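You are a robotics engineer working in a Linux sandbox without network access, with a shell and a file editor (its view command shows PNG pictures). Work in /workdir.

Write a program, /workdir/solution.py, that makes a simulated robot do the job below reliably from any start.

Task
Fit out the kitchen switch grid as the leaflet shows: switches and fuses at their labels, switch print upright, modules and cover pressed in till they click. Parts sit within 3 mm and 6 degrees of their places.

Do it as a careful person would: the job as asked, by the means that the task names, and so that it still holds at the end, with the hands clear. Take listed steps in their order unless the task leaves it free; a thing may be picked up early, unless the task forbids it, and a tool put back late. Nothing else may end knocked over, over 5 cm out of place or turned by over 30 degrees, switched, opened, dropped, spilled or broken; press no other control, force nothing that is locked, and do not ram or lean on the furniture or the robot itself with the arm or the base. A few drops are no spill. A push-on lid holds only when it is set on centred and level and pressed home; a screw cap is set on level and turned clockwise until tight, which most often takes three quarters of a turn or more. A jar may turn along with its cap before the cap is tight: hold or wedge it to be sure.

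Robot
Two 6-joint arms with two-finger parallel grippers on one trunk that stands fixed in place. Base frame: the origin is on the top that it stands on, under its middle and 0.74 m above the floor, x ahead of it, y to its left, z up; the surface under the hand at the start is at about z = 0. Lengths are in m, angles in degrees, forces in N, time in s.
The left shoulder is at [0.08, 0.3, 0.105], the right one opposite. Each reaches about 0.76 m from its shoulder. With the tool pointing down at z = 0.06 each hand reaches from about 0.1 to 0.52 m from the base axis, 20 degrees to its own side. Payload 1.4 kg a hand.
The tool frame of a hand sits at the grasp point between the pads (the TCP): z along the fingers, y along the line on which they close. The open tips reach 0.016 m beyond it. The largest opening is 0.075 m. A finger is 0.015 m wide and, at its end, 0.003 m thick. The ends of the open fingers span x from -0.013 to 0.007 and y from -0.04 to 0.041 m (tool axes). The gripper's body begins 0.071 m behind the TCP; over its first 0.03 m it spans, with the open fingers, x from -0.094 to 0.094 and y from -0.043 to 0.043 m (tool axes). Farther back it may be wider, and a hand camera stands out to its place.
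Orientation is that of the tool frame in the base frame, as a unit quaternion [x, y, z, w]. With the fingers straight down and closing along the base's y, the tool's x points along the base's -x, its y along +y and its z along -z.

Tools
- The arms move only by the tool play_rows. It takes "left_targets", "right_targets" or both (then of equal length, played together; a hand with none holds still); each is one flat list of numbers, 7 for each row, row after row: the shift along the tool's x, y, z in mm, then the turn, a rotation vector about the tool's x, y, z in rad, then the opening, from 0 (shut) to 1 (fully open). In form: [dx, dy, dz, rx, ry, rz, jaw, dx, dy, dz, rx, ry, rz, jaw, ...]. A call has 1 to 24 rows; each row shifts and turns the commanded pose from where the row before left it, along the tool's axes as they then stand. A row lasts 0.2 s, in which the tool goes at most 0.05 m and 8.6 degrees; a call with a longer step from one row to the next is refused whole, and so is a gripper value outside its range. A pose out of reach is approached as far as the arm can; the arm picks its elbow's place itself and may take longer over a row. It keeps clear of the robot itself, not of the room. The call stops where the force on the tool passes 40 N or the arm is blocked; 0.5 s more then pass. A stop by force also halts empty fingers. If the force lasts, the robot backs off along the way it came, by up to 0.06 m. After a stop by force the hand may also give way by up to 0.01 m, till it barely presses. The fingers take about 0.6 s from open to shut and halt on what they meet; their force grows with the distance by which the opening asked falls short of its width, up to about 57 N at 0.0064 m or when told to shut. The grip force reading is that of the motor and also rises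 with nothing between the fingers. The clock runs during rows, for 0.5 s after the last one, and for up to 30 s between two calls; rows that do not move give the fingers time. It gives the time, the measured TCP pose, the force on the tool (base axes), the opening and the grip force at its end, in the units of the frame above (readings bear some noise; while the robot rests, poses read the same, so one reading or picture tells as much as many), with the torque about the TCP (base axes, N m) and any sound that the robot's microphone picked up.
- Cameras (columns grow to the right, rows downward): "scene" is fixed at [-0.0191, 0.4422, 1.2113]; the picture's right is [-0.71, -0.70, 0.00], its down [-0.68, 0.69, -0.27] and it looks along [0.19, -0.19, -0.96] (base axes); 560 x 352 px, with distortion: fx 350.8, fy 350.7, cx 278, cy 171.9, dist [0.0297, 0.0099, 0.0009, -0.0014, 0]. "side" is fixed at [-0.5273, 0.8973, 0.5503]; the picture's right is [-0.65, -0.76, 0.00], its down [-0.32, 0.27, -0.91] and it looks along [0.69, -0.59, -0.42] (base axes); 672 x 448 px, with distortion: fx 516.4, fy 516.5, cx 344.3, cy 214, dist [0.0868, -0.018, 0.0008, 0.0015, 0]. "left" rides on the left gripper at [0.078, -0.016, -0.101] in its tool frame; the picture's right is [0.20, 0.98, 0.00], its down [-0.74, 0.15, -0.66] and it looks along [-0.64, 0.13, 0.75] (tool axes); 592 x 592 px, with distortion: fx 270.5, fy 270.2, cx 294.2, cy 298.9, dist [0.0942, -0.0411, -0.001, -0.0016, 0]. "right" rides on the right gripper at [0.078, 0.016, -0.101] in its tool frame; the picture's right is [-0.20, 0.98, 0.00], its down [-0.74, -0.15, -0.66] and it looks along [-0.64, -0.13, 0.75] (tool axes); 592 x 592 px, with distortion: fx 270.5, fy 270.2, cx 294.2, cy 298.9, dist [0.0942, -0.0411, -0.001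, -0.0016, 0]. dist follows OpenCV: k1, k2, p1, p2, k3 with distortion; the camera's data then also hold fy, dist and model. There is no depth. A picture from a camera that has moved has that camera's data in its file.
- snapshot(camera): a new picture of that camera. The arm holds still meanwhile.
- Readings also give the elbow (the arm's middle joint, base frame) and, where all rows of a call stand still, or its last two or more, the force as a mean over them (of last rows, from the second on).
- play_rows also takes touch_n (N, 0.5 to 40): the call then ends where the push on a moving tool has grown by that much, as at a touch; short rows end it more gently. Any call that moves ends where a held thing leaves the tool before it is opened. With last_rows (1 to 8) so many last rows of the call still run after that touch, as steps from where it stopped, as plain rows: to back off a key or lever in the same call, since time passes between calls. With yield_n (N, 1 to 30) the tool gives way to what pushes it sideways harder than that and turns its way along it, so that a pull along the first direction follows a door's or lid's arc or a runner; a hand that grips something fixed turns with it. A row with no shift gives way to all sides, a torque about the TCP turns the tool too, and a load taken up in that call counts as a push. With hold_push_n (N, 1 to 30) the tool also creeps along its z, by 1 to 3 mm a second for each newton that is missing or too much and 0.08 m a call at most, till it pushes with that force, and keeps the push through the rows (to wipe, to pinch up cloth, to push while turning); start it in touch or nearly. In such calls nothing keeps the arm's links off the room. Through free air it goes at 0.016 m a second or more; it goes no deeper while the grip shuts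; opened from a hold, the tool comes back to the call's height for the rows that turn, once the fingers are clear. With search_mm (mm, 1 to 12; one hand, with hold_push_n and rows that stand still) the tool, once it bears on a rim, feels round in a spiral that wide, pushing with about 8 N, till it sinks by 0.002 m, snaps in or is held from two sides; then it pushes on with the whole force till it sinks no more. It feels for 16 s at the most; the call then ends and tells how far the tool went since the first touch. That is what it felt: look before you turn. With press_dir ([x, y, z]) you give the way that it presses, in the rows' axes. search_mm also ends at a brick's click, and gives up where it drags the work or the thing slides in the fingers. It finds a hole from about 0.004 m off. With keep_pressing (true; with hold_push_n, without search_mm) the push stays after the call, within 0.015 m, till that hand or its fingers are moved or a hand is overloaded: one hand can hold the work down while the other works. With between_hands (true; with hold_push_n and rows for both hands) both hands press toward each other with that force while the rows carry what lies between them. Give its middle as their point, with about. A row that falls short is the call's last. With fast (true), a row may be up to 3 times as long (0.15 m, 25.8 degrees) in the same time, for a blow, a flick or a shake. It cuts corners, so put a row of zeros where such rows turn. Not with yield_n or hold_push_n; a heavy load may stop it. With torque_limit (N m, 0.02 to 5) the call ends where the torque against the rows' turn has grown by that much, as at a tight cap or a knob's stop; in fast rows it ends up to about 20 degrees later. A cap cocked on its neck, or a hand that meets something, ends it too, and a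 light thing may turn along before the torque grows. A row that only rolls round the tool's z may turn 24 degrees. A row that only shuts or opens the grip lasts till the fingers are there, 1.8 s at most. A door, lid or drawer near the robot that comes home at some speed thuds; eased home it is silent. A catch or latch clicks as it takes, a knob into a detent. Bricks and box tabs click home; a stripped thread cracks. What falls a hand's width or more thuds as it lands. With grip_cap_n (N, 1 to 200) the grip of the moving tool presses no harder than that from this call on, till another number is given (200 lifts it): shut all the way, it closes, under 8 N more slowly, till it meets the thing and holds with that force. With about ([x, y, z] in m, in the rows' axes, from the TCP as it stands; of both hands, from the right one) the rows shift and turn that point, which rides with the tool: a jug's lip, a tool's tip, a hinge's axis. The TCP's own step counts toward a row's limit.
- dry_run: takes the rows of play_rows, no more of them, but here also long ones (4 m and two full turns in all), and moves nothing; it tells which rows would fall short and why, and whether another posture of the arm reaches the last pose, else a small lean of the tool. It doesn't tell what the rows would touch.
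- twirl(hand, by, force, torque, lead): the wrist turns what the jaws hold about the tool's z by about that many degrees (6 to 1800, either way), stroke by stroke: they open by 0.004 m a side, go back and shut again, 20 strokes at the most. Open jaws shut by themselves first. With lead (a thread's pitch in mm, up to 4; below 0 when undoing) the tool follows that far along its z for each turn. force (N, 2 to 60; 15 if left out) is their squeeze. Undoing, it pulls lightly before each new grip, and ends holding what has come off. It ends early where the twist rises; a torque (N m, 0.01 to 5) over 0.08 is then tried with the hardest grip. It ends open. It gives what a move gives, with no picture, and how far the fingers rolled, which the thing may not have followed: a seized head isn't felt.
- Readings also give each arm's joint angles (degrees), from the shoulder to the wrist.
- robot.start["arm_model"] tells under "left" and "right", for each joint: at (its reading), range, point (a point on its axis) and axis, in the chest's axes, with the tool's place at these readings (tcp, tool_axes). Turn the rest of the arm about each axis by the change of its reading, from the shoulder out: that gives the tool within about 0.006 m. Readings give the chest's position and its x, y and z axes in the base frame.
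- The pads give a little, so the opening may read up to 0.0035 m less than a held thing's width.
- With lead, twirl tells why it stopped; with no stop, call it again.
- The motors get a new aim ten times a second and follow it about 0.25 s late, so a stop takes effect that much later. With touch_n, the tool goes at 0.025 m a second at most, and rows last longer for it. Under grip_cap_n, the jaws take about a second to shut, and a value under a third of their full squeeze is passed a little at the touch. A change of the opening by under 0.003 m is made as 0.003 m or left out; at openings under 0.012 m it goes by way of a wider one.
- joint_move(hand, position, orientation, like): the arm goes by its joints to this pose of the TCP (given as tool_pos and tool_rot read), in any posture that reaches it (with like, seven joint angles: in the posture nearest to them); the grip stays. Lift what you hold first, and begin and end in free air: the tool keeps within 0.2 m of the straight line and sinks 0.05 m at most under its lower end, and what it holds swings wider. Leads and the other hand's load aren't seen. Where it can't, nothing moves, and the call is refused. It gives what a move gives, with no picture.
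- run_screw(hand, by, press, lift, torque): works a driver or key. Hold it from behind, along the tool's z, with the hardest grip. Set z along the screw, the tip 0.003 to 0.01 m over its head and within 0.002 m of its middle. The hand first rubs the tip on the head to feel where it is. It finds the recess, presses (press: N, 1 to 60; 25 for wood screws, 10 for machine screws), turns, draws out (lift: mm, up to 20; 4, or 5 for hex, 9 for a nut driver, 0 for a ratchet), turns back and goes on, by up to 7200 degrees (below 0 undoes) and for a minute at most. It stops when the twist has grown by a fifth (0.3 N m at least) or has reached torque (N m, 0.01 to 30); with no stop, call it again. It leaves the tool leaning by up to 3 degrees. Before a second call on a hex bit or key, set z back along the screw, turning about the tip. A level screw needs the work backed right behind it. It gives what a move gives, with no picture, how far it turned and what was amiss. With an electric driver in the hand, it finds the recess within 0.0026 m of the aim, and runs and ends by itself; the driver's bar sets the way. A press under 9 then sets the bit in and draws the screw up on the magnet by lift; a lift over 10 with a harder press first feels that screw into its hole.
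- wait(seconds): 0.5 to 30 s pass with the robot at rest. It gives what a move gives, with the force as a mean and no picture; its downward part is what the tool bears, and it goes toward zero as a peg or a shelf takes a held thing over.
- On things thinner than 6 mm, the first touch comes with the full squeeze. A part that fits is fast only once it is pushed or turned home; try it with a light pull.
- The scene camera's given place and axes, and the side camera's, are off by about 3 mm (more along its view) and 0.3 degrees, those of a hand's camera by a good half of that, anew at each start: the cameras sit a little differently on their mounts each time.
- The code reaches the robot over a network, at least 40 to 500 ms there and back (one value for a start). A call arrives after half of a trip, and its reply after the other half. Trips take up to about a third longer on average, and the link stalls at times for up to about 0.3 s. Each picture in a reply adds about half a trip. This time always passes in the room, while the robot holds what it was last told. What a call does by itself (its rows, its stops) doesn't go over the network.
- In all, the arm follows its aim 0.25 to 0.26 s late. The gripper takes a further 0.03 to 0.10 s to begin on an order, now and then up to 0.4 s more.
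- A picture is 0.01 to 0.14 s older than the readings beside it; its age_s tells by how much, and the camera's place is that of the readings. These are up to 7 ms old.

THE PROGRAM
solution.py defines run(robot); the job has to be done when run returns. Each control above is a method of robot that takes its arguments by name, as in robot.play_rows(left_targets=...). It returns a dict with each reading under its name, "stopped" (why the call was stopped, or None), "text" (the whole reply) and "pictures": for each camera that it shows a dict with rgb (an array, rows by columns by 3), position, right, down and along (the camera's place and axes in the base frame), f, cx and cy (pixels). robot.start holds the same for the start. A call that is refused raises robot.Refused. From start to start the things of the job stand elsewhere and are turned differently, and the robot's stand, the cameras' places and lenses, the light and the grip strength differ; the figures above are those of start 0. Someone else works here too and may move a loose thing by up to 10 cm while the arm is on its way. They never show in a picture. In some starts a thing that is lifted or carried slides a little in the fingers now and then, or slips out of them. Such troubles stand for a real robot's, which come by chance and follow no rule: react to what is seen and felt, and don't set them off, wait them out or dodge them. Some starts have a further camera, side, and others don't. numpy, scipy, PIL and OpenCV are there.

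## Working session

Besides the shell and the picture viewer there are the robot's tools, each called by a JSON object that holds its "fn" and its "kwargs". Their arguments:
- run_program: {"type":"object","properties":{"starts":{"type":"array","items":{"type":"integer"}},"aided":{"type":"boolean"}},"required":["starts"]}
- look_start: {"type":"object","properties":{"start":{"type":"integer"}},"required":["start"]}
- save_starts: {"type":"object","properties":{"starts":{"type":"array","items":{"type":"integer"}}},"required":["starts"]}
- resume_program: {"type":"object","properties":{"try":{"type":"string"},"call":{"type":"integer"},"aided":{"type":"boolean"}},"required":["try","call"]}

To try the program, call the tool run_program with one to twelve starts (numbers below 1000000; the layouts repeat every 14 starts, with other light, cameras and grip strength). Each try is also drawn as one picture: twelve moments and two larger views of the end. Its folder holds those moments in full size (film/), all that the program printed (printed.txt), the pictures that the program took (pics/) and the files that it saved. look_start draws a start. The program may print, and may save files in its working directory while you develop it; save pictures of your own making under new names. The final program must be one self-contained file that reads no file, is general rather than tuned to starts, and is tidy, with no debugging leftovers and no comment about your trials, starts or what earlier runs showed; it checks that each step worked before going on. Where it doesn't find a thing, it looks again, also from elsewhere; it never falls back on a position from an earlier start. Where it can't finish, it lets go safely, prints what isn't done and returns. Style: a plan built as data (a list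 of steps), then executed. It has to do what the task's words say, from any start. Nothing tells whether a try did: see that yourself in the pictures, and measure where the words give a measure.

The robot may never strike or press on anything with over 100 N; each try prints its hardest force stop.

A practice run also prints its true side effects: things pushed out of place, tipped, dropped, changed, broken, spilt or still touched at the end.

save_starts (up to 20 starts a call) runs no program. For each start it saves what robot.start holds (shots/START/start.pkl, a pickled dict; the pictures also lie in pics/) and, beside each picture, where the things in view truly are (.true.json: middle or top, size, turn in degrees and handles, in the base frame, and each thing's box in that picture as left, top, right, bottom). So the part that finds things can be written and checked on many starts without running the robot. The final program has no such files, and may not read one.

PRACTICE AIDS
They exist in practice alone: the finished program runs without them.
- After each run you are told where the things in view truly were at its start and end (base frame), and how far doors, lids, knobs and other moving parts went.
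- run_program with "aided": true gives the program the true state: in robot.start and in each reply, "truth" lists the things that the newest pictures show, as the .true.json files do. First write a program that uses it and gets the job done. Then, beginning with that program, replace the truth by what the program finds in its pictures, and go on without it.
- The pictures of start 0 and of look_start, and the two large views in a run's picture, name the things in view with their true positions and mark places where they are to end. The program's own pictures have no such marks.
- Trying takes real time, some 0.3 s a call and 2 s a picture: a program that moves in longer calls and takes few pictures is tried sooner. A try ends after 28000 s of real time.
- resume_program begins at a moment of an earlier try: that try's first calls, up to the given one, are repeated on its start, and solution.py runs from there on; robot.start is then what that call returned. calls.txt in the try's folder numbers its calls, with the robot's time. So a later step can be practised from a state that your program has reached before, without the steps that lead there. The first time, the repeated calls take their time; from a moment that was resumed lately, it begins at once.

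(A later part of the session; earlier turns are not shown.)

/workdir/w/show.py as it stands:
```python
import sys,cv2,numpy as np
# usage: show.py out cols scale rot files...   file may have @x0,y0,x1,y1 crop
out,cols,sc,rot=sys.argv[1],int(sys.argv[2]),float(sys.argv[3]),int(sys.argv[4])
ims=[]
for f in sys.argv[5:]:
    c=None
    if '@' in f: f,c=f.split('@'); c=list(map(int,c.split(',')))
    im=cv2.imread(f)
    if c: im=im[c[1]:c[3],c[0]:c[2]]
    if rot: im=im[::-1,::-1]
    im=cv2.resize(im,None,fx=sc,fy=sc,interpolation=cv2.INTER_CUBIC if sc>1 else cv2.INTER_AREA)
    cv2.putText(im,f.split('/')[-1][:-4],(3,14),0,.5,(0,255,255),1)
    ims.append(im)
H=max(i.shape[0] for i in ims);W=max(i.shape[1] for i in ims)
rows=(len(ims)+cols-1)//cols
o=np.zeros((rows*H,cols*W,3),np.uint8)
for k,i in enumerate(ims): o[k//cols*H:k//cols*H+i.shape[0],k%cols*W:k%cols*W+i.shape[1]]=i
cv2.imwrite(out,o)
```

View /workdir/w/a.png

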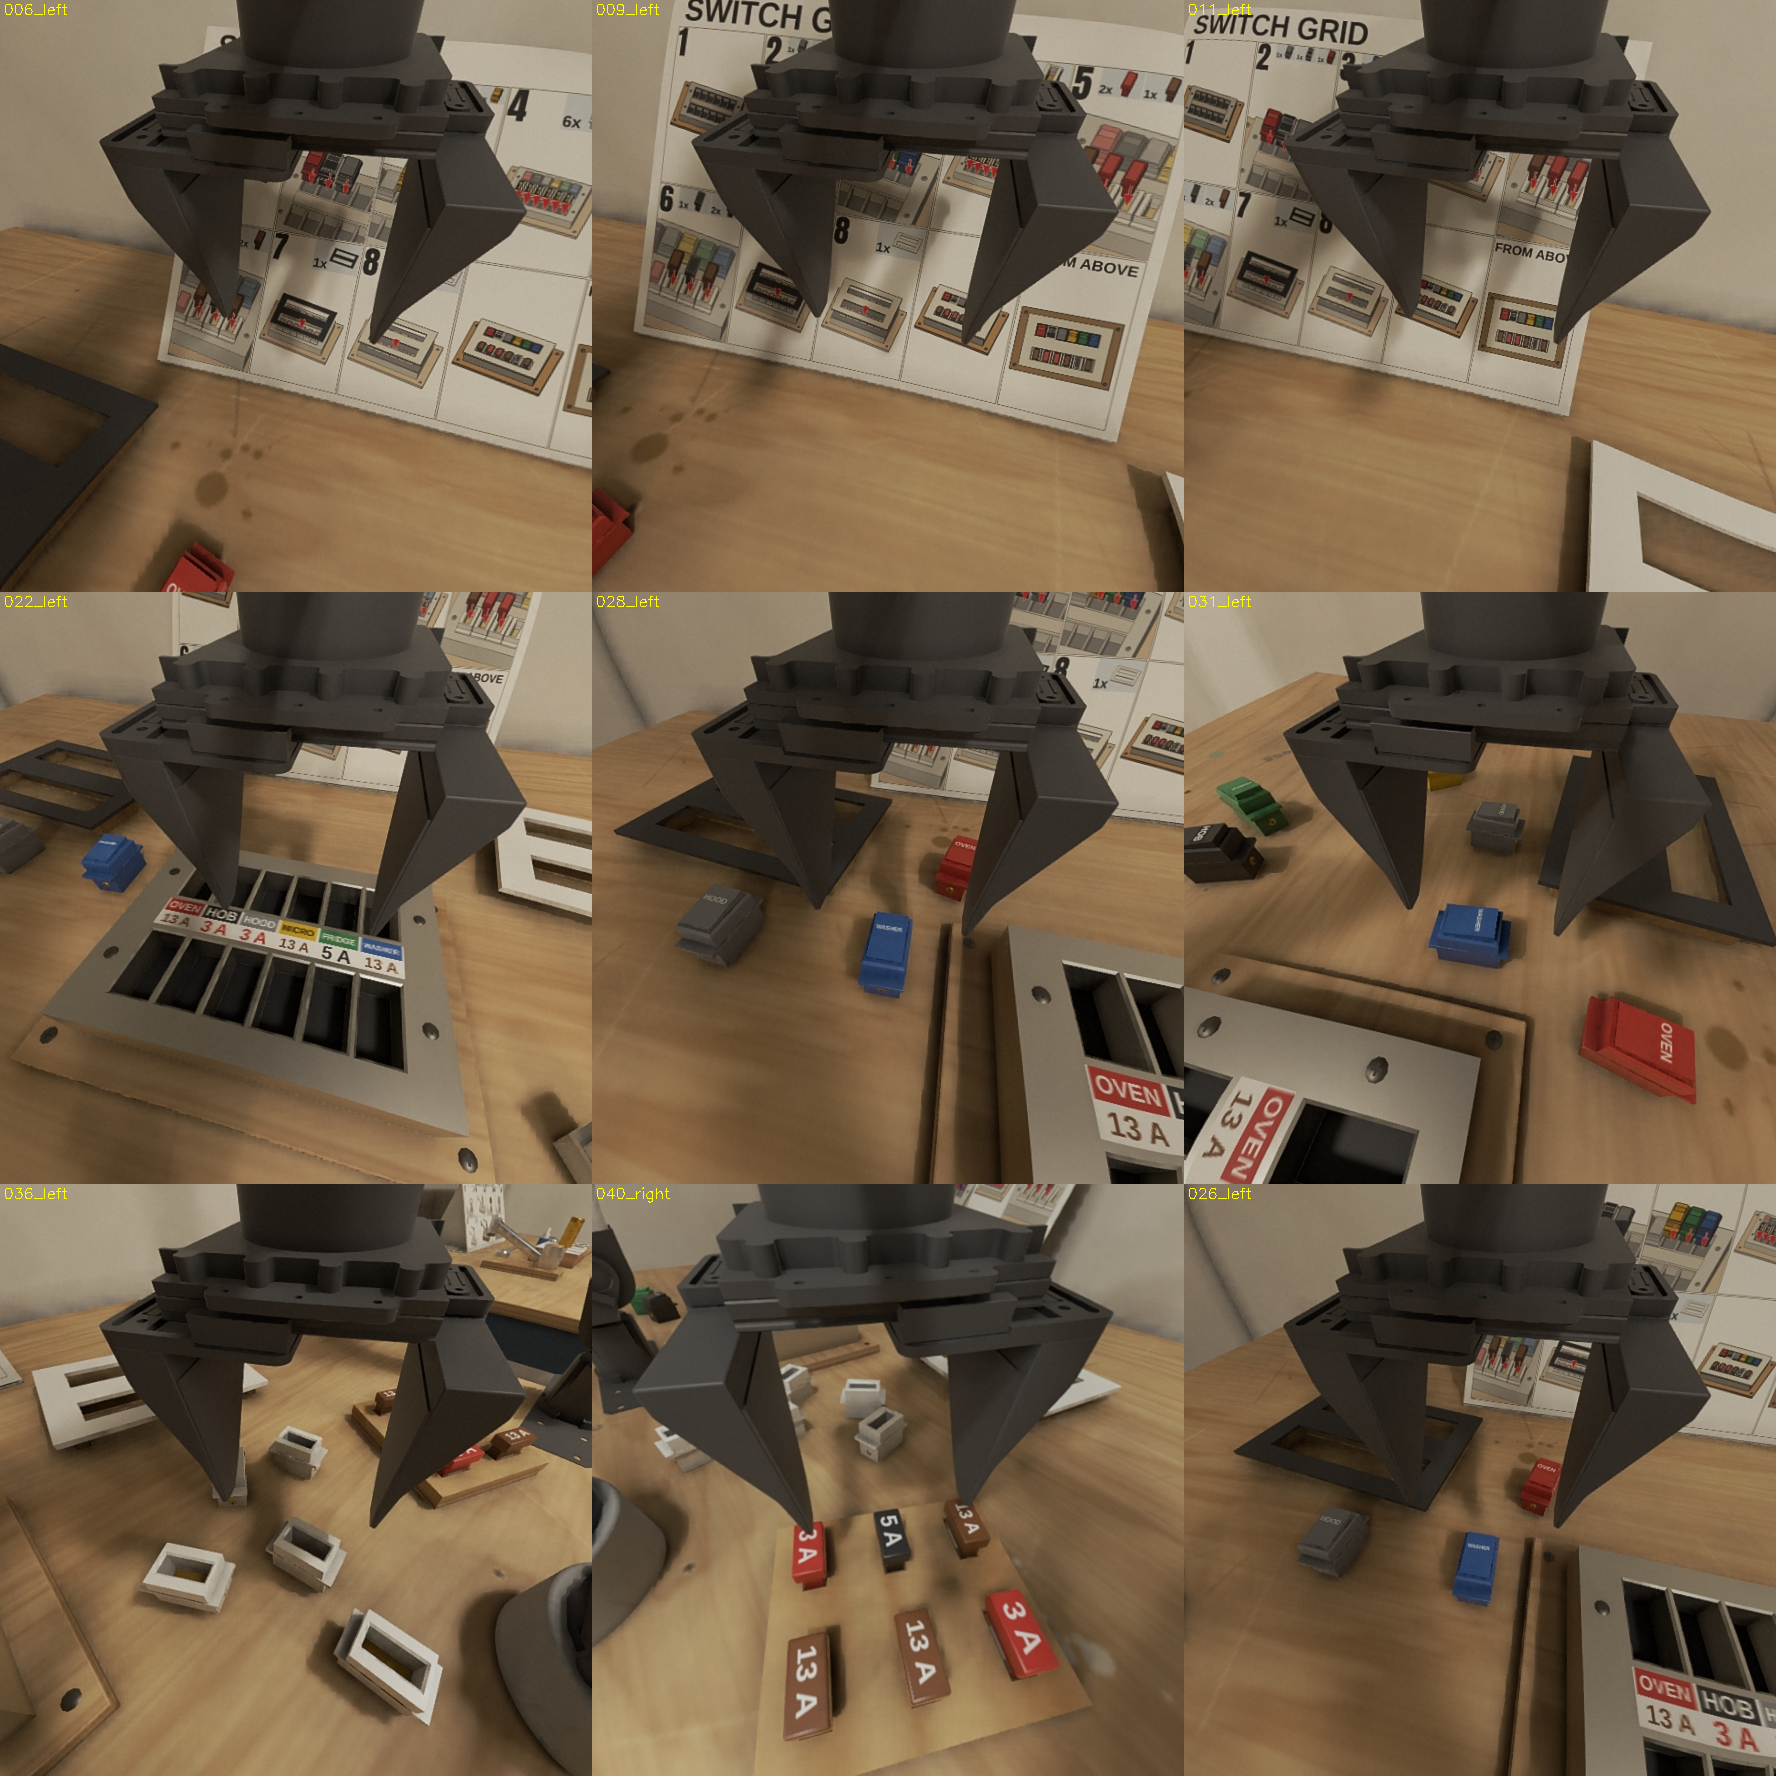

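```bash
cd /workdir; mkdir -p src; cat > src/kin.py <<'EOF'
import numpy as np
from scipy.spatial.transform import Rotation

def skew(v):
    return np.array([[0, -v[2], v[1]], [v[2], 0, -v[0]], [-v[1], v[0], 0.0]])

def rot(v):
    v = np.asarray(v, float)
    a = np.sqrt(v @ v)
    if a < 1e-12:
        return np.eye(3)
    k = skew(v / a)
    return np.eye(3) + np.sin(a) * k + (1 - np.cos(a)) * k @ k

def rotvec(R):
    return Rotation.from_matrix(R).as_rotvec()

def pose(R=None, p=(0, 0, 0)):
    T = np.eye(4)
    if R is not None:
        T[:3, :3] = R
    T[:3, 3] = p
    return T

def inv(T):
    return pose(T[:3, :3].T, -T[:3, :3].T @ T[:3, 3])

class Chain:
    def __init__(self, start, hand):
        m = start["arm_model"][hand]
        use = [i for i, a in enumerate(m["axis"]) if any(a)]
        C, c = np.array(start["chest axes"]).T, np.array(start["chest position"])
        self.use = use
        self.q0 = np.radians(m["at"])[use]
        self.lo, self.hi = np.radians(m["range"])[use].T
        self.axis = np.array(m["axis"])[use] @ C.T
        self.axis /= np.linalg.norm(self.axis, axis=1)[:, None]
        self.point = np.array(m["point"])[use] @ C.T + c
        self.T0 = pose(Rotation.from_matrix(C @ np.array(m["tool_axes"]).T).as_matrix(), C @ m["tcp"] + c)
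    def fk(self, q, full=False):
        T = np.eye(4); A=[]; P=[]
        for a, p, d in zip(self.axis, self.point, q - self.q0):
            A.append(T[:3,:3]@a); P.append(T[:3,:3]@p+T[:3,3])
            R = rot(a * d)
            T = T @ pose(R, p - R @ p)
        T = T @ self.T0
        if not full: return T
        A=np.array(A);P=np.array(P)
        J=np.vstack([np.cross(A,T[:3,3]-P).T,A.T])
        return T,J,A,P
    def ik(self, T, q, it=40):
        q=np.array(q,float)
        for _ in range(it):
            F,J,_,_=self.fk(q,True)
            e=np.r_[T[:3,3]-F[:3,3],rotvec(T[:3,:3]@F[:3,:3].T)]
            if np.abs(e).max()<1e-7: break
            W=np.r_[1,1,1,.2,.2,.2]
            Jw=J*W[:,None]
            d=np.linalg.solve(Jw.T@Jw+1e-6*np.eye(6),Jw.T@(e*W))
            q+=d*min(1,.4/np.abs(d).max())
        return q,np.abs(e).max()
EOF
python3 -c "
import sys; sys.path.insert(0,'src')
from kin import *
import pickle
np.set_printoptions(precision=4,suppress=True,linewidth=150)
st=pickle.load(open('shots/0/start.pkl','rb'))
L=pickle.load(open('runs/003_start0/log.pkl','rb'))
for h in ['left','right']:
  c=Chain(st,h)
  for r in L:
    if 't' not in r: continue
    q=np.radians(r[h+'_joint angles'])[c.use]
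    T=c.fk(q); R=Rotation.from_quat(r[h+'_tool_rot']).as_matrix()
    print(h,(T[:3,3]-r[h+'_tool_pos'])*1000,np.degrees(rotvec(T[:3,:3]@R.T)))
for r in L:
    if 't' not in r: print(r['text'], r['taken'], {k:v for k,v in list(r['pictures'].values())[0].items() if k!='rgb'}); break
c=Chain(st,'left')
T,J,A,P=c.fk(np.radians([0,0,90,90,90,0]),True); print(T,A,P)
c=Chain(st,'right')
T,J,A,P=c.fk(np.radians([0,0,90,90,90,0]),True); print(T,A,P)
"
```

```text
left [ 0.0673 -0.0665 -0.0831] [ 0.0022 -0.0101 -0.0868]
left [0.2343 0.2472 0.1699] [ 0.0463 -0.1106  0.0269]
left [-0.1506  0.1101 -0.2679] [-0.0357  0.1071 -0.0751]
left [-0.1655  0.6075 -0.0556] [ 0.0818  0.0201 -0.0264]
left [ 0.0232 -0.0626  0.0311] [ 0.0784 -0.0562 -0.122 ]
left [0.1432 0.0598 0.0317] [ 0.0102  0.0863 -0.0352]
left [ 0.2242 -0.0797  0.2435] [ 0.0513 -0.1171  0.0147]
left [-0.0287  0.0218 -0.1069] [ 0.0182 -0.0042  0.0179]
left [0.2846 0.4362 0.2004] [ 0.0192  0.0922 -0.0402]
left [0.0551 0.348  0.108 ] [-0.0091  0.0387  0.0607]
left [-0.1699  0.0458 -0.1632] [-0.0102  0.1244 -0.054 ]
right [ 0.0338  0.3017 -0.0517] [0.0603 0.0646 0.0948]
right [-0.3347  0.0168 -0.4041] [ 0.0595  0.1645 -0.0052]
right [-0.37   -0.1644  0.142 ] [0.0616 0.0642 0.0094]
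right [ 0.0415 -0.1799 -0.0517] [ 0.0603  0.0645 -0.0052]
right [-0.0664  0.3783 -0.0513] [ 0.0582  0.0651 -0.0052]
right [ 0.0415 -0.0799 -0.0517] [ 0.0603  0.0645 -0.0052]
right [-0.0585 -0.0799 -0.0517] [ 0.0603  0.0645 -0.0052]
right [ 0.0415  0.1201 -0.0517] [ 0.0603  0.0645 -0.0052]
right [ 0.0415 -0.0799 -0.0517] [ 0.0603  0.0645 -0.0052]
right [-0.0585 -0.0799 -0.0517] [ 0.0603  0.0645 -0.0052]
right [ 0.2366 -0.1851 -0.0348] [-0.0518 -0.0018 -0.048 ]
taken  {'position': array([0.3955, 0.3829, 0.211 ]), 'right': array([-0.203 ,  0.978 , -0.0476]), 'down': array([0.5476, 0.1536, 0.8225]), 'along': array([ 0.8117,  0.141 , -0.5668]), 'f': 270.5, 'cx': 294.2, 'cy': 298.9, 'fy': 270.2, 'dist': array([ 0.0942, -0.0411, -0.001 , -0.0016,  0.    ]), 'model': 'radial', 'age_s': 0.042}
[[-1.     -0.0001  0.      0.2809]
 [-0.0001  1.      0.      0.3002]
 [-0.      0.     -1.      0.1888]
 [ 0.      0.      0.      1.    ]] [[ 0.  0. -1.]
 [-0.  1.  0.]
 [-0.  1.  0.]
 [-0.  1.  0.]
 [ 1.  0. -0.]
 [-0. -0.  1.]] [[0.06   0.3001 0.0642]
 [0.08   0.3    0.1051]
 [0.0799 0.3001 0.3692]
 [0.325  0.3001 0.4291]
 [0.3645 0.3001 0.3551]
 [0.3249 0.3001 0.3198]]
[[-1.      0.     -0.0001  0.281 ]
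 [ 0.      1.     -0.     -0.2999]
 [ 0.0001 -0.     -1.      0.1888]
 [ 0.      0.      0.      1.    ]] [[ 0.      0.      1.    ]
 [ 0.0001  1.      0.    ]
 [ 0.0001  1.     -0.    ]
 [ 0.0001  1.     -0.    ]
 [-1.      0.0001  0.0001]
 [-0.0001 -0.     -1.    ]] [[ 0.06   -0.2999  0.0642]
 [ 0.08   -0.2999  0.1051]
 [ 0.08   -0.2998  0.3692]
 [ 0.325  -0.2999  0.4291]
 [ 0.3645 -0.3     0.3551]
 [ 0.325  -0.2999  0.3198]]
```

```bash
cd /workdir; df -h . | tail -1; cat > src/dev.py <<'EOF'
import pickle, time
from kin import *
D=np.diag([-1.,1,-1])
def ori(yaw,pitch=0,spin=0):
    "heading yaw, outward lean pitch, then spin about tool z"
    return rot([0,0,np.radians(yaw)])@rot([0,-np.radians(pitch),0])@D@rot([0,0,-np.radians(spin)])
class Dev:
    def __init__(s,robot):
        s.robot=robot; s.last=robot.start; s.log=[]
        s.ch={h:Chain(robot.start,h) for h in ('left','right')}
        s.cmd={h:s.T(h) for h in s.ch}; s.jaw={h:1. for h in s.ch}
    def T(s,h):
        return pose(Rotation.from_quat(s.last[h+'_tool_rot']).as_matrix(),s.last[h+'_tool_pos'])
    def q(s,h): return np.radians(s.last[h+'_joint angles'])[s.ch[h].use]
    def rec(s,kind,h,r,**k):
        if 't' in r: s.last=r
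        s.log.append(dict(kind=kind,hand=h,cmd=s.cmd[h].copy() if h in s.cmd else None,last={a:b for a,b in s.last.items() if a not in('pictures','truth')},r=r,**k))
        return r
    def jm(s,h,p,R):
        try: r=s.robot.joint_move(hand=h,position=[float(x) for x in p],orientation=[float(x) for x in Rotation.from_matrix(R).as_quat()])
        except s.robot.Refused as e:
            print('refused',p,e); return None
        s.cmd[h]=pose(R,p); return s.rec('jm',h,r)
    def rows(s,h,Ts,jaw=None,**kw):
        if jaw is not None: s.jaw[h]=jaw
        flat=[]; c=s.cmd[h]
        for T in Ts:
            d=inv(c)@T; flat+=[*map(float,d[:3,3]*1000),*map(float,rotvec(d[:3,:3])),float(s.jaw[h])]; c=T
        r=s.robot.play_rows(**{h+'_targets':flat},**kw); s.cmd[h]=c
        if r['stopped']: print('stopped',r['stopped'])
        return s.rec('rows',h,r)
    def line(s,h,T,step=.03,hold=0,**kw):
        c=s.cmd[h]; v=rotvec(c[:3,:3].T@T[:3,:3]); n=int(max(np.linalg.norm(T[:3,3]-c[:3,3])/step,np.linalg.norm(v)/.14))+1
        return s.rows(h,[pose(c[:3,:3]@rot(v*k/n),c[:3,3]+(T[:3,3]-c[:3,3])*k/n) for k in range(1,n+1)]+[T]*hold,**kw)
    def snap(s,c,tag=''):
        r=s.robot.snapshot(camera=c); s.rec('snap',c,r,tag=tag); return r['pictures'][c]
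    def wait(s,t=.5): return s.rec('wait','left',s.robot.wait(seconds=t))
    def view(s,h,p,R,tag=''):
        if s.jm(h,p,R) is not None:
            s.wait(); s.snap(h,tag); return True
    def save(s): pickle.dump(s.log,open('log.pkl','wb'))
EOF
cat > solution.py <<'EOF'
import sys; sys.path.insert(0,'/workdir/src')
from dev import *
np.set_printoptions(precision=2,suppress=True,linewidth=150)
def run(robot):
    d=Dev(robot); h='left'; c=d.ch[h]
    d.jm(h,[.28,.3,.09],ori(0,0,90))
    q0,_=c.ik(d.cmd[h],d.q(h))
    def go(q,tag,hold=0):
        r=d.rows(h,[c.fk(q)]*(1+hold)); qm,_=c.ik(d.T(h),d.q(h))
        print(tag,np.degrees(q-q0),np.degrees(qm-q0),np.degrees(d.q(h)-q0),np.array(r[h+'_contact_force']),r['t'])
    go(q0,'0'); go(q0,'0')
    s=np.radians(.2)
    for k in list(range(1,9))+list(range(7,-9,-1))+list(range(-7,1)):
        go(q0+s*k,'%d'%k)
    for k in (10,0,-10,0,20,0,-20,0):
        go(q0+s*k,'big %d'%k); go(q0+s*k,'   again',3)
    d.save()
EOF
```

```text
/dev/vda        252G  1.5G   80G   2% /
```

{"fn": "run_program", "kwargs": {"starts": [0]}}

```text
start 0: the program crashed; ended at 46 s after 44 calls; force stops 0; side effects: none; picture: runs/004_start0/film.png
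truly, at the start (base frame, m): thirteen amp fuse carrier middle [0.137, -0.158, 0.023], turned 155.0 degrees; three amp fuse carrier middle [0.12, -0.086, 0.023], turned 155.0 degrees; three amp fuse carrier middle [0.179, -0.178, 0.023], turned 155.0 degrees; thirteen amp fuse carrier middle [0.204, -0.125, 0.023], turned 155.0 degrees; five amp fuse carrier middle [0.162, -0.106, 0.023], turned 155.0 degrees; thirteen amp fuse carrier middle [0.096, -0.139, 0.023], turned 155.0 degrees; locking frame middle [0.435, 0.607, 0.018], turned -96.0 degrees; oven switch module middle [0.404, 0.425, 0.019], turned -103.0 degrees; hob switch module middle [0.126, 0.485, 0.019], turned -70.0 degrees; hood switch module middle [0.313, 0.568, 0.019], turned -93.0 degrees; microwave switch module middle [0.239, 0.651, 0.019], turned -51.0 degrees; fridge switch module middle [0.109, 0.542, 0.019], turned -113.0 degrees; washer switch module middle [0.317, 0.462, 0.019], turned -87.0 degrees; fuse module middle [0.119, 0.2, 0.017], turned -62.0 degrees; fuse module middle [0.156, 0.06, 0.017], turned -78.0 degrees; fuse module middle [0.09, 0.076, 0.017], turned -81.0 degrees
truly, at the end (base frame, m): thirteen amp fuse carrier middle [0.137, -0.158, 0.023], turned 155.0 degrees; three amp fuse carrier middle [0.12, -0.086, 0.023], turned 155.0 degrees; three amp fuse carrier middle [0.179, -0.178, 0.023], turned 155.0 degrees; thirteen amp fuse carrier middle [0.204, -0.125, 0.023], turned 155.0 degrees; five amp fuse carrier middle [0.162, -0.106, 0.023], turned 155.0 degrees; thirteen amp fuse carrier middle [0.096, -0.139, 0.023], turned 155.0 degrees; locking frame middle [0.435, 0.607, 0.018], turned -96.0 degrees; oven switch module middle [0.404, 0.425, 0.019],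 turned -103.0 degrees; hob switch module middle [0.126, 0.485, 0.019], turned -70.0 degrees; hood switch module middle [0.313, 0.568, 0.019], turned -93.0 degrees; microwave switch module middle [0.239, 0.651, 0.019], turned -51.0 degrees; fridge switch module middle [0.109, 0.542, 0.019], turned -113.0 degrees; washer switch module middle [0.317, 0.462, 0.019], turned -87.0 degrees; fuse module middle [0.119, 0.2, 0.017], turned -62.0 degrees; fuse module middle [0.156, 0.06, 0.017], turned -78.0 degrees; fuse module middle [0.09, 0.076, 0.017], turned -81.0 degrees
02 -1.22 -1.29 -1.19 -1.1  -1.21] [-1.   0.7  0.4] 30.3
-4 [-0.8 -0.8 -0.8 -0.8 -0.8 -0.8] [-1.02 -0.94 -1.26 -1.05 -1.05 -1.15] [-1.02 -0.92 -1.29 -0.99 -1.   -1.21] [-0.2  0.7  0.5] 31.4
-3 [-0.6 -0.6 -0.6 -0.6 -0.6 -0.6] [-1.   -0.88 -1.02 -0.94 -1.04 -1.3 ] [-1.02 -0.92 -0.99 -0.89 -1.   -1.21] [-0.3  0.8  0. ] 32.4
-2 [-0.4 -0.4 -0.4 -0.4 -0.4 -0.4] [-0.79 -0.89 -0.33 -0.83 -0.86 -0.94] [-0.82 -0.92 -0.39 -0.79 -0.9  -0.81] [-0.6  0.9 -0.2] 33.3
-1 [-0.2 -0.2 -0.2 -0.2 -0.2 -0.2] [-0.67 -0.66 -0.33 -0.59 -0.75 -0.82] [-0.72 -0.62 -0.39 -0.59 -0.8  -0.91] [0.  0.5 0.9] 34.3
0 [0. 0. 0. 0. 0. 0.] [-0.27 -0.4  -0.37 -0.18 -0.19 -0.1 ] [-0.32 -0.42 -0.39 -0.19 -0.2  -0.21] [-0.5  0.2  0.1] 35.3
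big 10 [2. 2. 2. 2. 2. 2.] [1.64 1.51 1.59 1.75 1.48 1.62] [1.68 1.48 1.61 1.71 1.6  1.69] [-2.7  1.3  0.2] 36.3
   again [2. 2. 2. 2. 2. 2.] [1.86 1.89 1.62 1.78 1.71 1.69] [1.88 1.78 1.61 1.81 1.7  1.69] [0.  0.8 0. ] 37.9
big 0 [0. 0. 0. 0. 0. 0.] [0.6  0.67 0.71 0.44 0.43 0.44] [0.48 0.48 0.81 0.41 0.4  0.49] [ 1.1 -0.8 -0.7] 38.9
   again [0. 0. 0. 0. 0. 0.] [0.54 0.22 0.74 0.35 0.5  0.54] [0.48 0.18 0.81 0.41 0.4  0.49] [ 0.8 -1.4 -0.7] 40.5
big -10 [-2. -2. -2. -2. -2. -2.] [-1.69 -1.96 -0.99 -2.09 -1.58 -1.71] [-1.72 -1.92 -1.09 -1.89 -1.6  -1.61] [-1.8 -0.8 -1.4] 41.7
   again [-2. -2. -2. -2. -2. -2.] [-1.7  -1.88 -1.15 -2.02 -1.58 -1.71] [-1.72 -1.92 -1.19 -1.89 -1.6  -1.71] [-0.8 -1.4 -1. ] 43.2
big 0 [0. 0. 0. 0. 0. 0.] [-0.31 -0.04 -0.57 -0.49 -0.23 -0.47] [-0.32 -0.12 -0.49 -0.49 -0.3  -0.51] [-0.8  0.5  1.5] 44.2
   again [0. 0. 0. 0. 0. 0.] [-0.24 -0.11 -0.39 -0.51 -0.29 -0.56] [-0.22 -0.12 -0.39 -0.49 -0.3  -0.51] [-0.3  0.2  0.4] 45.9
Traceback (most recent call last):
  File "solution.py", line 16, in run
    go(q0+s*k,'big %d'%k); go(q0+s*k,'   again',3)
    ~~^^^^^^^^^^^^^^^^^^^
  File "solution.py", line 9, in go
    r=d.rows(h,[c.fk(q)]*(1+hold)); qm,_=c.ik(d.T(h),d.q(h))
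  File "/workdir/src/dev.py", line 29, in rows
    r=s.robot.play_rows(**{h+'_targets':flat},**kw); s.cmd[h]=c
Refused: row 1 steps farther than a row can; nothing moved
```

```bash
cd /workdir; head -34 runs/004_start0/printed.txt | sed -E 's/^([^ ]+) \[[^]]*\]/\1/' | cut -c1-130
```

```text
0 [ 0.3   0.39 -0.31  0.17 -0.03 -0.35] [ 0.18  0.28 -0.29  0.21 -0.1  -0.41] [1.5 0.1 0.6] 2.5
0 [ 0.27  0.38 -0.29  0.17 -0.03 -0.38] [ 0.18  0.28 -0.29  0.21 -0.1  -0.41] [ 2.  -0.6  1.6] 3.5
1 [ 0.33  0.41 -0.32  0.22  0.06 -0.32] [ 0.28  0.28 -0.29  0.21  0.1  -0.31] [ 1.2 -0.3  0.5] 4.5
2 [0.52 0.31 0.01 0.2  0.35 0.04] [ 0.38  0.28  0.01  0.31  0.3  -0.01] [-1.2  0.1  0.4] 5.5
3 [0.43 0.46 0.12 0.28 0.25 0.11] [0.38 0.48 0.11 0.31 0.2  0.09] [-0.5  0.2  0.3] 6.5
4 [0.74 0.64 0.38 0.61 0.55 0.42] [0.68 0.58 0.41 0.61 0.6  0.29] [-1.3  1.2  0.5] 7.4
5 [0.66 0.71 0.67 0.66 0.55 0.34] [0.68 0.68 0.71 0.61 0.6  0.39] [ 0.7 -0.5  0.6] 8.4
6 [1.06 1.06 0.88 0.94 0.94 0.6 ] [0.98 0.98 0.91 0.91 0.9  0.49] [0.6 0.1 0.9] 9.4
7 [1.15 1.04 1.27 0.95 1.08 0.94] [1.18 0.98 1.21 1.01 1.1  0.99] [-0.1  0.3 -1.1] 10.6
8 [1.37 1.16 1.24 1.32 1.31 1.26] [1.28 1.08 1.31 1.31 1.2  1.19] [-0.1  1.1  0.8] 11.6
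7 [1.21 1.21 1.29 1.24 1.16 1.08] [1.28 1.18 1.31 1.31 1.2  1.09] [-1.1  0.   0.8] 12.6
6 [1.13 1.24 1.27 1.24 1.17 1.09] [1.08 1.18 1.31 1.31 1.2  1.09] [-0.4 -0.2 -0.3] 13.5
5 [1.22 1.23 1.26 1.16 1.23 1.18] [1.18 1.18 1.31 1.21 1.2  1.09] [-0.3  0.   0.4] 14.6
4 [0.91 1.18 1.27 1.06 1.05 0.95] [0.88 1.18 1.21 1.21 1.   0.89] [ 0.1 -2.2 -1.2] 15.6
3 [0.57 1.1  1.07 1.05 0.85 0.67] [0.58 1.08 1.11 1.01 0.8  0.69] [-0.6 -0.9 -0.9] 16.6
2 [0.57 0.7  1.08 0.71 0.8  0.75] [0.58 0.68 1.11 0.81 0.8  0.69] [-1.2 -0.8 -0.8] 17.6
1 [0.26 0.68 0.73 0.72 0.49 0.44] [0.28 0.68 0.81 0.71 0.5  0.49] [ 0.3 -0.9 -1.3] 18.5
0 [0.31 0.46 0.55 0.36 0.59 0.47] [0.28 0.48 0.51 0.41 0.6  0.49] [ 0.  -0.7 -2.1] 19.5
-1 [0.14 0.49 0.12 0.41 0.28 0.46] [0.08 0.48 0.21 0.41 0.3  0.39] [-1.5 -1.1 -1.1] 20.5
-2 [-0.06  0.22  0.08  0.03  0.06 -0.06] [-0.02  0.08  0.11  0.01  0.1  -0.01] [ 0.2  0.4 -1. ] 21.5
-3 [-0.39 -0.05 -0.26 -0.23 -0.19 -0.23] [-0.42 -0.12 -0.19 -0.29 -0.2  -0.21] [ 0.1 -0.5 -0.2] 22.5
-4 [-0.7  -0.09 -0.53 -0.27 -0.52 -0.38] [-0.82 -0.22 -0.49 -0.29 -0.5  -0.41] [-0.2 -0.1 -1. ] 23.4
-5 [-0.75 -0.43 -0.7  -0.59 -0.53 -0.58] [-0.82 -0.52 -0.59 -0.59 -0.6  -0.61] [ 0.1  0.1 -0.1] 24.4
-6 [-0.89 -0.8  -0.72 -0.88 -0.76 -0.72] [-0.82 -0.82 -0.69 -0.79 -0.7  -0.61] [ 0.9  0.1 -0.5] 25.4
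-7 [-1.15 -0.88 -1.06 -0.84 -0.95 -1.21] [-1.22 -0.82 -1.09 -0.79 -1.   -1.21] [-1.4 -0.5 -1.6] 26.4
-8 [-1.46 -1.06 -1.31 -1.2  -1.14 -1.35] [-1.42 -1.12 -1.29 -1.19 -1.1  -1.31] [ 0.6 -0.1 -0.1] 27.4
-7 [-1.37 -1.18 -1.34 -1.15 -1.07 -1.34] [-1.32 -1.22 -1.29 -1.19 -1.1  -1.31] [1.  0.  0.1] 28.4
-6 [-1.26 -1.23 -1.25 -1.19 -1.07 -1.3 ] [-1.32 -1.22 -1.29 -1.19 -1.1  -1.31] [ 1.4  0.5 -0.1] 29.4
-5 [-1.03 -1.16 -1.3  -1.2  -1.05 -1.16] [-1.02 -1.22 -1.29 -1.19 -1.1  -1.21] [-1.   0.7  0.4] 30.3
-4 [-1.02 -0.94 -1.26 -1.05 -1.05 -1.15] [-1.02 -0.92 -1.29 -0.99 -1.   -1.21] [-0.2  0.7  0.5] 31.4
-3 [-1.   -0.88 -1.02 -0.94 -1.04 -1.3 ] [-1.02 -0.92 -0.99 -0.89 -1.   -1.21] [-0.3  0.8  0. ] 32.4
-2 [-0.79 -0.89 -0.33 -0.83 -0.86 -0.94] [-0.82 -0.92 -0.39 -0.79 -0.9  -0.81] [-0.6  0.9 -0.2] 33.3
-1 [-0.67 -0.66 -0.33 -0.59 -0.75 -0.82] [-0.72 -0.62 -0.39 -0.59 -0.8  -0.91] [0.  0.5 0.9] 34.3
0 [-0.27 -0.4  -0.37 -0.18 -0.19 -0.1 ] [-0.32 -0.42 -0.39 -0.19 -0.2  -0.21] [-0.5  0.2  0.1] 35.3
```

```bash
cd /workdir; cat > src/cam.py <<'EOF'
import cv2, numpy as np
from kin import *
class Cam:
    def __init__(s,p,T=None):
        s.rgb=p['rgb']; s.K=np.array([[p['f'],0,p['cx']],[0,p.get('fy',p['f']),p['cy']],[0,0,1.]]); s.dist=np.array(p.get('dist',[0]*5),float)
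        s.T=pose(Rotation.from_matrix(np.array([p['right'],p['down'],p['along']]).T).as_matrix(),p['position']) if T is None else T
    def pix(s,X):
        x,y=X[...,0]/X[...,2],X[...,1]/X[...,2]; k1,k2,p1,p2,k3=s.dist
        r2=x*x+y*y; g=1+r2*(k1+r2*(k2+r2*k3))
        return np.stack([s.K[0,0]*(x*g+2*p1*x*y+p2*(r2+2*x*x))+s.K[0,2],s.K[1,1]*(y*g+p1*(r2+2*y*y)+2*p2*x*y)+s.K[1,2]],-1)
    def project(s,P): return s.pix((np.asarray(P,float)-s.T[:3,3])@s.T[:3,:3])
    def rays(s,uv):
        n=cv2.undistortPointsIter(np.asarray(uv,float).reshape(-1,1,2),s.K,s.dist,None,None,(3,30,1e-8)).reshape(-1,2)
        return np.c_[n,np.ones(len(n))]@s.T[:3,:3].T
    def on_plane(s,uv,z):
        d=s.rays(uv); return s.T[:3,3]+d*((z-s.T[2,3])/d[:,2])[:,None]
def tri(obs):
    A=np.zeros((3,3));b=np.zeros(3)
    for c,uv in obs:
        d=c.rays(uv)[0]; d/=np.linalg.norm(d); M=np.eye(3)-np.outer(d,d); A+=M; b+=M@c.T[:3,3]
    return np.linalg.solve(A,b)
EOF
python3 -c "
import sys; sys.path.insert(0,'src')
from cam import *
import pickle
np.set_printoptions(precision=3,suppress=True,linewidth=150)
st=pickle.load(open('shots/0/start.pkl','rb'))
a,b=Cam(st['pictures']['scene']),Cam(st['pictures']['side'])
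print(a.on_plane([[149,173],[234,101]],0))
print(tri([(a,[83,116]),(b,[50+187/3,60+156/3])]))
print('cover',a.on_plane(np.array([[724,296],[860,211],[930,297],[791,388]])/3,.02))
print('grid',a.on_plane(np.array([[645,553],[733,638]])/3,.04))
print('fm',a.on_plane(np.array([[958,385],[911,410],[904,473],[962,461],[995,509],[903,565]])/3,.03))
print('mast',a.on_plane(np.array([[1092,518],[1049,518]])/3,.04))
print('armplate',a.on_plane(np.array([[800,710],[838,746],[955,626],[917,591]])/3,.0))
print('tray',a.on_plane(np.array([[1005,333],[1048,428],[1137,400]])/3,.02))
"
```

```text
[[0.54  0.529 0.   ]
 [0.529 0.122 0.   ]]
[0.683 0.535 0.27 ]
cover [[ 0.507  0.102  0.02 ]
 [ 0.469 -0.102  0.02 ]
 [ 0.324 -0.077  0.02 ]
 [ 0.361  0.13   0.02 ]]
grid [[0.33  0.395 0.04 ]
 [0.188 0.392 0.04 ]]
fm [[ 0.217 -0.011  0.03 ]
 [ 0.235  0.052  0.03 ]
 [ 0.187  0.115  0.03 ]
 [ 0.148  0.056  0.03 ]
 [ 0.081  0.073  0.03 ]
 [ 0.111  0.196  0.03 ]]
mast [[-0.007  0.005  0.04 ]
 [ 0.028  0.04   0.04 ]]
armplate [[0.082 0.394 0.   ]
 [0.023 0.392 0.   ]
 [0.022 0.2   0.   ]
 [0.081 0.201 0.   ]]
tray [[ 0.224 -0.106  0.02 ]
 [ 0.104 -0.05   0.02 ]
 [ 0.051 -0.152  0.02 ]]
```

```bash
cd /workdir; cat > solution.py <<'EOF'
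import sys; sys.path.insert(0,'/workdir/src')
from dev import *
def run(robot):
    d=Dev(robot); h='left'
    for y in (0.47,0.39,0.31,0.23,0.15):
        d.view(h,[.535,y,.08],ori(0,35),'leaf')
    d.jm(h,[.5,.2,.17],ori(0,40))
    for y in (0.15,0.23,0.31,0.39,0.47):
        d.view(h,[.595,y,.2],ori(0,45),'leaf')
    d.jm(h,[.45,.35,.16],ori(0,20))
    # grid
    for p,R in (([.33,.29,.11],ori(0,0)),([.36,.29,.075],ori(0,0)),([.30,.29,.075],ori(0,-15)),([.26,.25,.08],ori(0,0,90)),([.26,.35,.08],ori(0,0,-90)),([.26,.2,.1],ori(0,0,-90)),([.26,.39,.1],ori(0,0,90))):
        d.view(h,p,R,'grid')
    d.jm(h,[.3,.45,.13],ori(30,0))
    # microwave module, free standing
    c=np.array([.239,.651,0])
    for yaw,pitch,off,z in ((39,0,.06,.06),(39,35,.03,.06),(39,45,.05,.045),(129,0,.06,.06),(129,30,.03,.06),(129,45,.04,.045),(84,30,.03,.06),(-10,30,.03,.06)):
        u=np.array([np.cos(np.radians(yaw)),np.sin(np.radians(yaw)),0])
        d.jm(h,c+[0,0,.11],ori(60,0))
        d.view(h,c+u*off+[0,0,z],ori(yaw,pitch),'switch')
    d.jm(h,[.3,.55,.12],ori(45,0))
    for p,R in (([.40,.57,.05],ori(0,45)),([.44,.62,.07],ori(40,20)),([.46,.62,.12],ori(40,15)),([.43,.53,.06],ori(90,40))):
        d.view(h,p,R,'frame'); d.jm(h,[.38,.55,.13],ori(40,15))
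    d.jm(h,[.35,.2,.13],ori(-20,0))
    for p,R in (([.36,.02,.055],ori(-10,45)),([.42,.02,.07],ori(-40,20)),([.44,.0,.12],ori(-40,15)),([.42,.10,.055],ori(-100,45))):
        d.view(h,p,R,'cover'); d.jm(h,[.38,.1,.13],ori(-30,15))
    c=np.array([.217,-.011,0])
    for yaw,pitch,off,z in ((-80,0,.06,.06),(-80,30,.03,.06),(-20,30,.03,.06),(10,40,.04,.06),(-130,35,.03,.06)):
        u=np.array([np.cos(np.radians(yaw)),np.sin(np.radians(yaw)),0])
        d.jm(h,c+[0,0,.12],ori(-60,0))
        d.view(h,c+u*off+[0,0,z],ori(yaw,pitch),'fm')
    d.jm(h,[.3,.3,.14],ori(0,0))
    h='right'
    c=np.array([.179,-.178,0])
    for yaw,pitch,off,z in ((65,0,.06,.06),(65,35,.03,.06),(155,0,.05,.06),(155,35,.02,.06),(110,35,.03,.06)):
        u=np.array([np.cos(np.radians(yaw)),np.sin(np.radians(yaw)),0])
        d.jm(h,[.25,-.15,.12],ori(60,0))
        d.view(h,c+u*off+[0,0,z],ori(yaw,pitch),'carrier')
    d.save()
EOF
cat > w/idx.py <<'EOF'
import pickle,sys,glob
L=pickle.load(open(sys.argv[1]+'/log.pkl','rb'))
F=sorted(f for f in glob.glob(sys.argv[1]+'/pics/*.png') if '/000_' not in f)
print([(f.split('/')[-1][:-4],e.get('tag')) for f,e in zip(F,[e for e in L if e['kind']=='snap'])])
EOF
```

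```text
(no output)
```

{"fn": "run_program", "kwargs": {"starts": [0]}}

```text
start 0: the program ran to its end; ended at 168 s after 155 calls; force stops 0; side effects: none; picture: runs/005_start0/film.png
truly, at the start (base frame, m): thirteen amp fuse carrier middle [0.137, -0.158, 0.023], turned 155.0 degrees; three amp fuse carrier middle [0.12, -0.086, 0.023], turned 155.0 degrees; three amp fuse carrier middle [0.179, -0.178, 0.023], turned 155.0 degrees; thirteen amp fuse carrier middle [0.204, -0.125, 0.023], turned 155.0 degrees; five amp fuse carrier middle [0.162, -0.106, 0.023], turned 155.0 degrees; thirteen amp fuse carrier middle [0.096, -0.139, 0.023], turned 155.0 degrees; locking frame middle [0.435, 0.607, 0.018], turned -96.0 degrees; oven switch module middle [0.404, 0.425, 0.019], turned -103.0 degrees; hob switch module middle [0.126, 0.485, 0.019], turned -70.0 degrees; hood switch module middle [0.313, 0.568, 0.019], turned -93.0 degrees; microwave switch module middle [0.239, 0.651, 0.019], turned -51.0 degrees; fridge switch module middle [0.109, 0.542, 0.019], turned -113.0 degrees; washer switch module middle [0.317, 0.462, 0.019], turned -87.0 degrees; fuse module middle [0.119, 0.2, 0.017], turned -62.0 degrees; fuse module middle [0.156, 0.06, 0.017], turned -78.0 degrees; fuse module middle [0.09, 0.076, 0.017], turned -81.0 degrees
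truly, at the end (base frame, m): thirteen amp fuse carrier middle [0.137, -0.158, 0.023], turned 155.0 degrees; three amp fuse carrier middle [0.12, -0.086, 0.023], turned 155.0 degrees; three amp fuse carrier middle [0.179, -0.178, 0.023], turned 155.0 degrees; thirteen amp fuse carrier middle [0.204, -0.125, 0.023], turned 155.0 degrees; five amp fuse carrier middle [0.162, -0.106, 0.023], turned 155.0 degrees; thirteen amp fuse carrier middle [0.096, -0.139, 0.023], turned 155.0 degrees; locking frame middle [0.435, 0.607, 0.018], turned -96.0 degrees; oven switch module middle [0.404, 0.425, 0.019], turned -103.0 degrees; hob switch module middle [0.126, 0.485, 0.019], turned -70.0 degrees; hood switch module middle [0.313, 0.568, 0.019], turned -93.0 degrees; microwave switch module middle [0.239, 0.651, 0.019], turned -51.0 degrees; fridge switch module middle [0.109, 0.542, 0.019], turned -113.0 degrees; washer switch module middle [0.317, 0.462, 0.019], turned -87.0 degrees; fuse module middle [0.119, 0.2, 0.017], turned -62.0 degrees; fuse module middle [0.156, 0.06, 0.017], turned -78.0 degrees; fuse module middle [0.09, 0.076, 0.017], turned -81.0 degrees
refused [0.46, 0.62, 0.12] it found no way there; nothing moved
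refused [ 0.19167855 -0.15081077  0.06      ] it found no way there; nothing moved
refused [ 0.16087384 -0.16954763  0.06      ] it found no way there; nothing moved
```

```bash
cd /workdir; python3 w/idx.py runs/005_start0; F=($(ls runs/005_start0/pics/*.png | grep -v /000_)); python3 w/show.py w/a.png 4 1.5 1 $(for i in 9 8 7 6 5 0 1 2 3 4; do echo ${F[$i]}@140,150,440,430; done)
```

```text
[('003_left', 'leaf'), ('007_left', 'leaf'), ('010_left', 'leaf'), ('014_left', 'leaf'), ('017_left', 'leaf'), ('022_left', 'leaf'), ('025_left', 'leaf'), ('029_left', 'leaf'), ('032_left', 'leaf'), ('036_left', 'leaf'), ('041_left', 'grid'), ('044_left', 'grid'), ('048_left', 'grid'), ('051_left', 'grid'), ('055_left', 'grid'), ('058_left', 'grid'), ('062_left', 'grid'), ('068_left', 'switch'), ('073_left', 'switch'), ('077_left', 'switch'), ('082_left', 'switch'), ('087_left', 'switch'), ('092_left', 'switch'), ('097_left', 'switch'), ('101_left', 'switch'), ('106_left', 'frame'), ('111_left', 'frame'), ('118_left', 'frame'), ('124_left', 'cover'), ('128_left', 'cover'), ('133_left', 'cover'), ('138_left', 'cover'), ('144_left', 'fm'), ('148_left', 'fm'), ('153_left', 'fm'), ('157_left', 'fm'), ('162_left', 'fm'), ('168_right', 'carrier'), ('174_right', 'carrier'), ('181_right', 'carrier')]
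```

View /workdir/w/a.png

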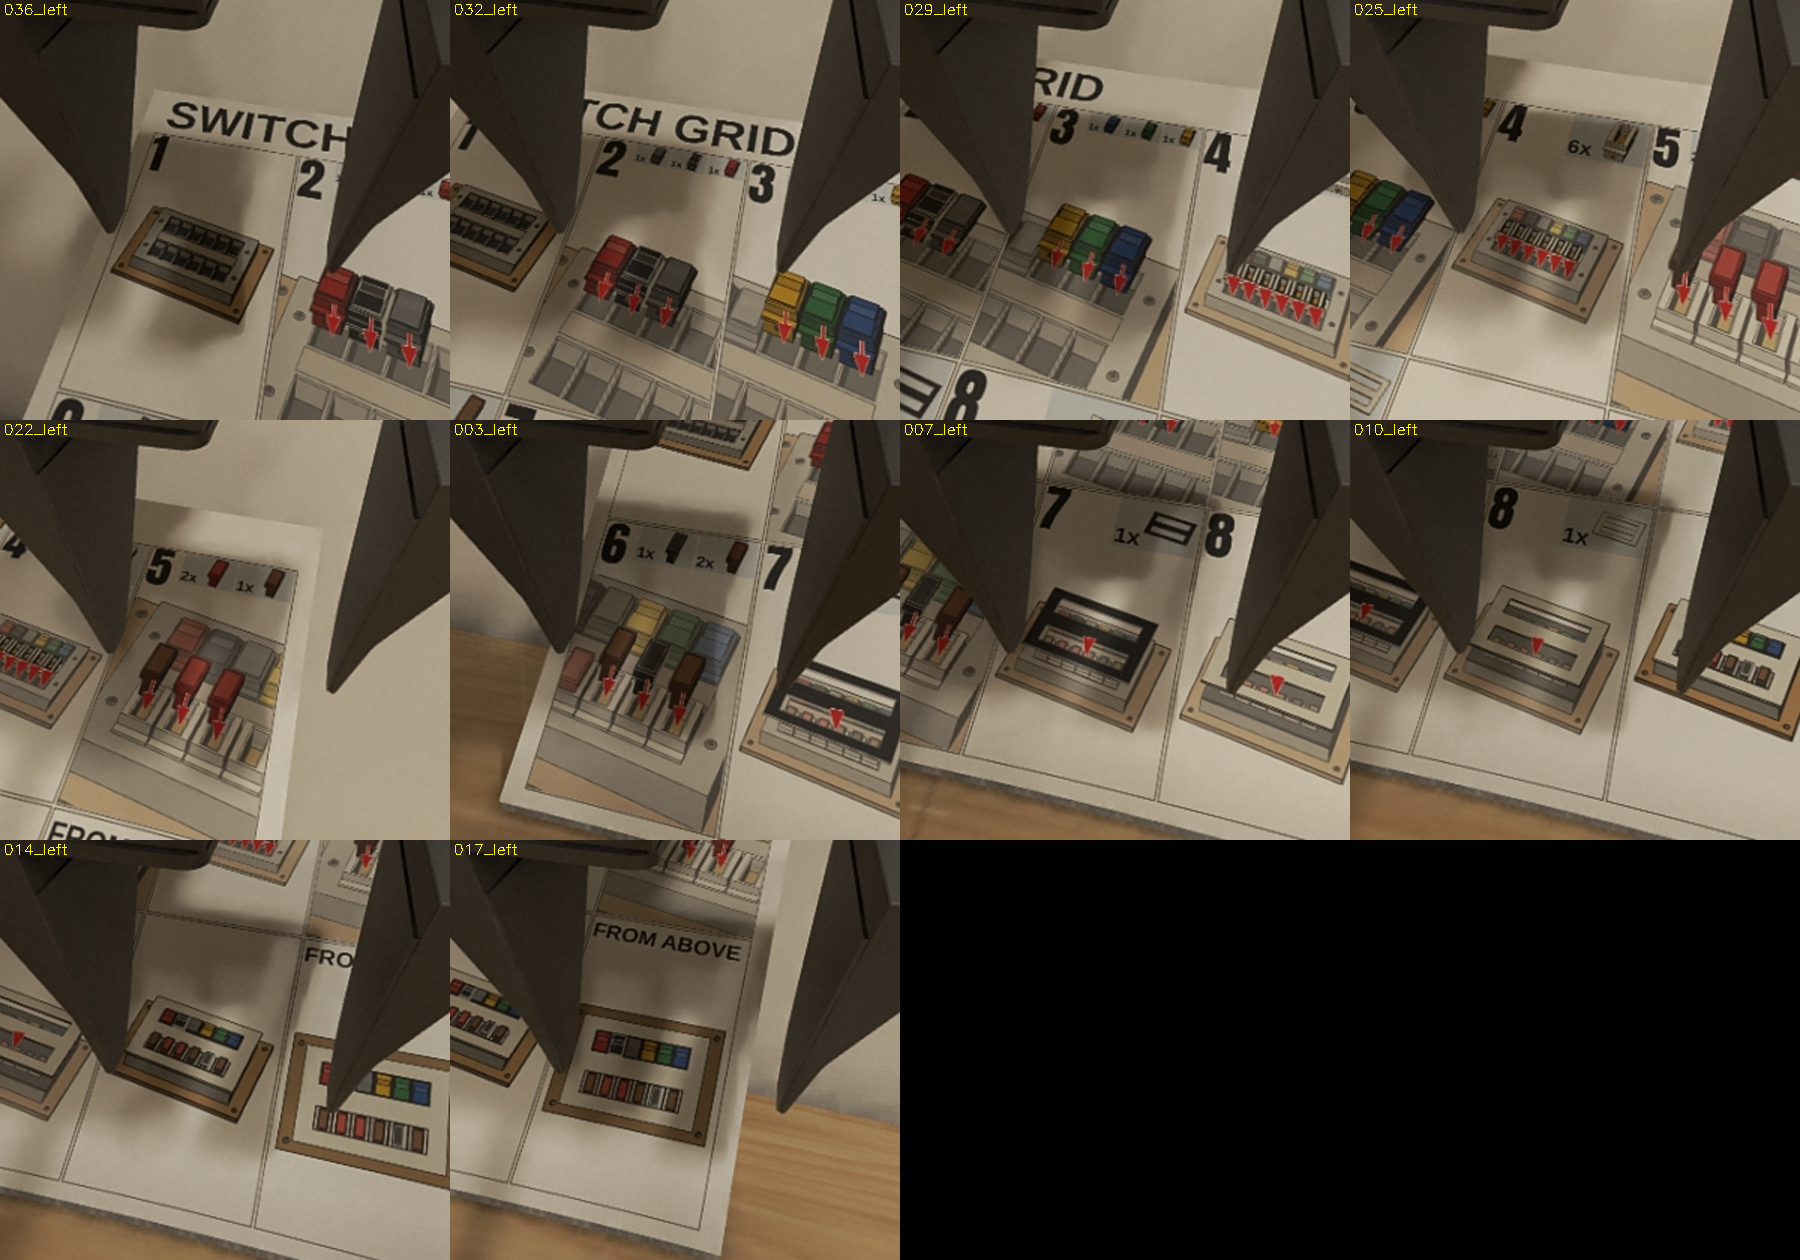

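```bash
cd /workdir; P=runs/005_start0/pics; python3 w/show.py w/a.png 4 2.2 1 $P/068_left.png@200,20,400,220 $P/073_left.png@200,60,400,260 $P/077_left.png@200,60,400,260 $P/082_left.png@200,20,400,220 $P/087_left.png@200,60,400,260 $P/092_left.png@200,60,400,260 $P/097_left.png@200,60,400,260 $P/101_left.png@200,60,400,260  $P/144_left.png@200,20,400,220 $P/148_left.png@200,60,400,260 $P/153_left.png@200,60,400,260 $P/157_left.png@200,20,400,220
```

```text
(no output)
```

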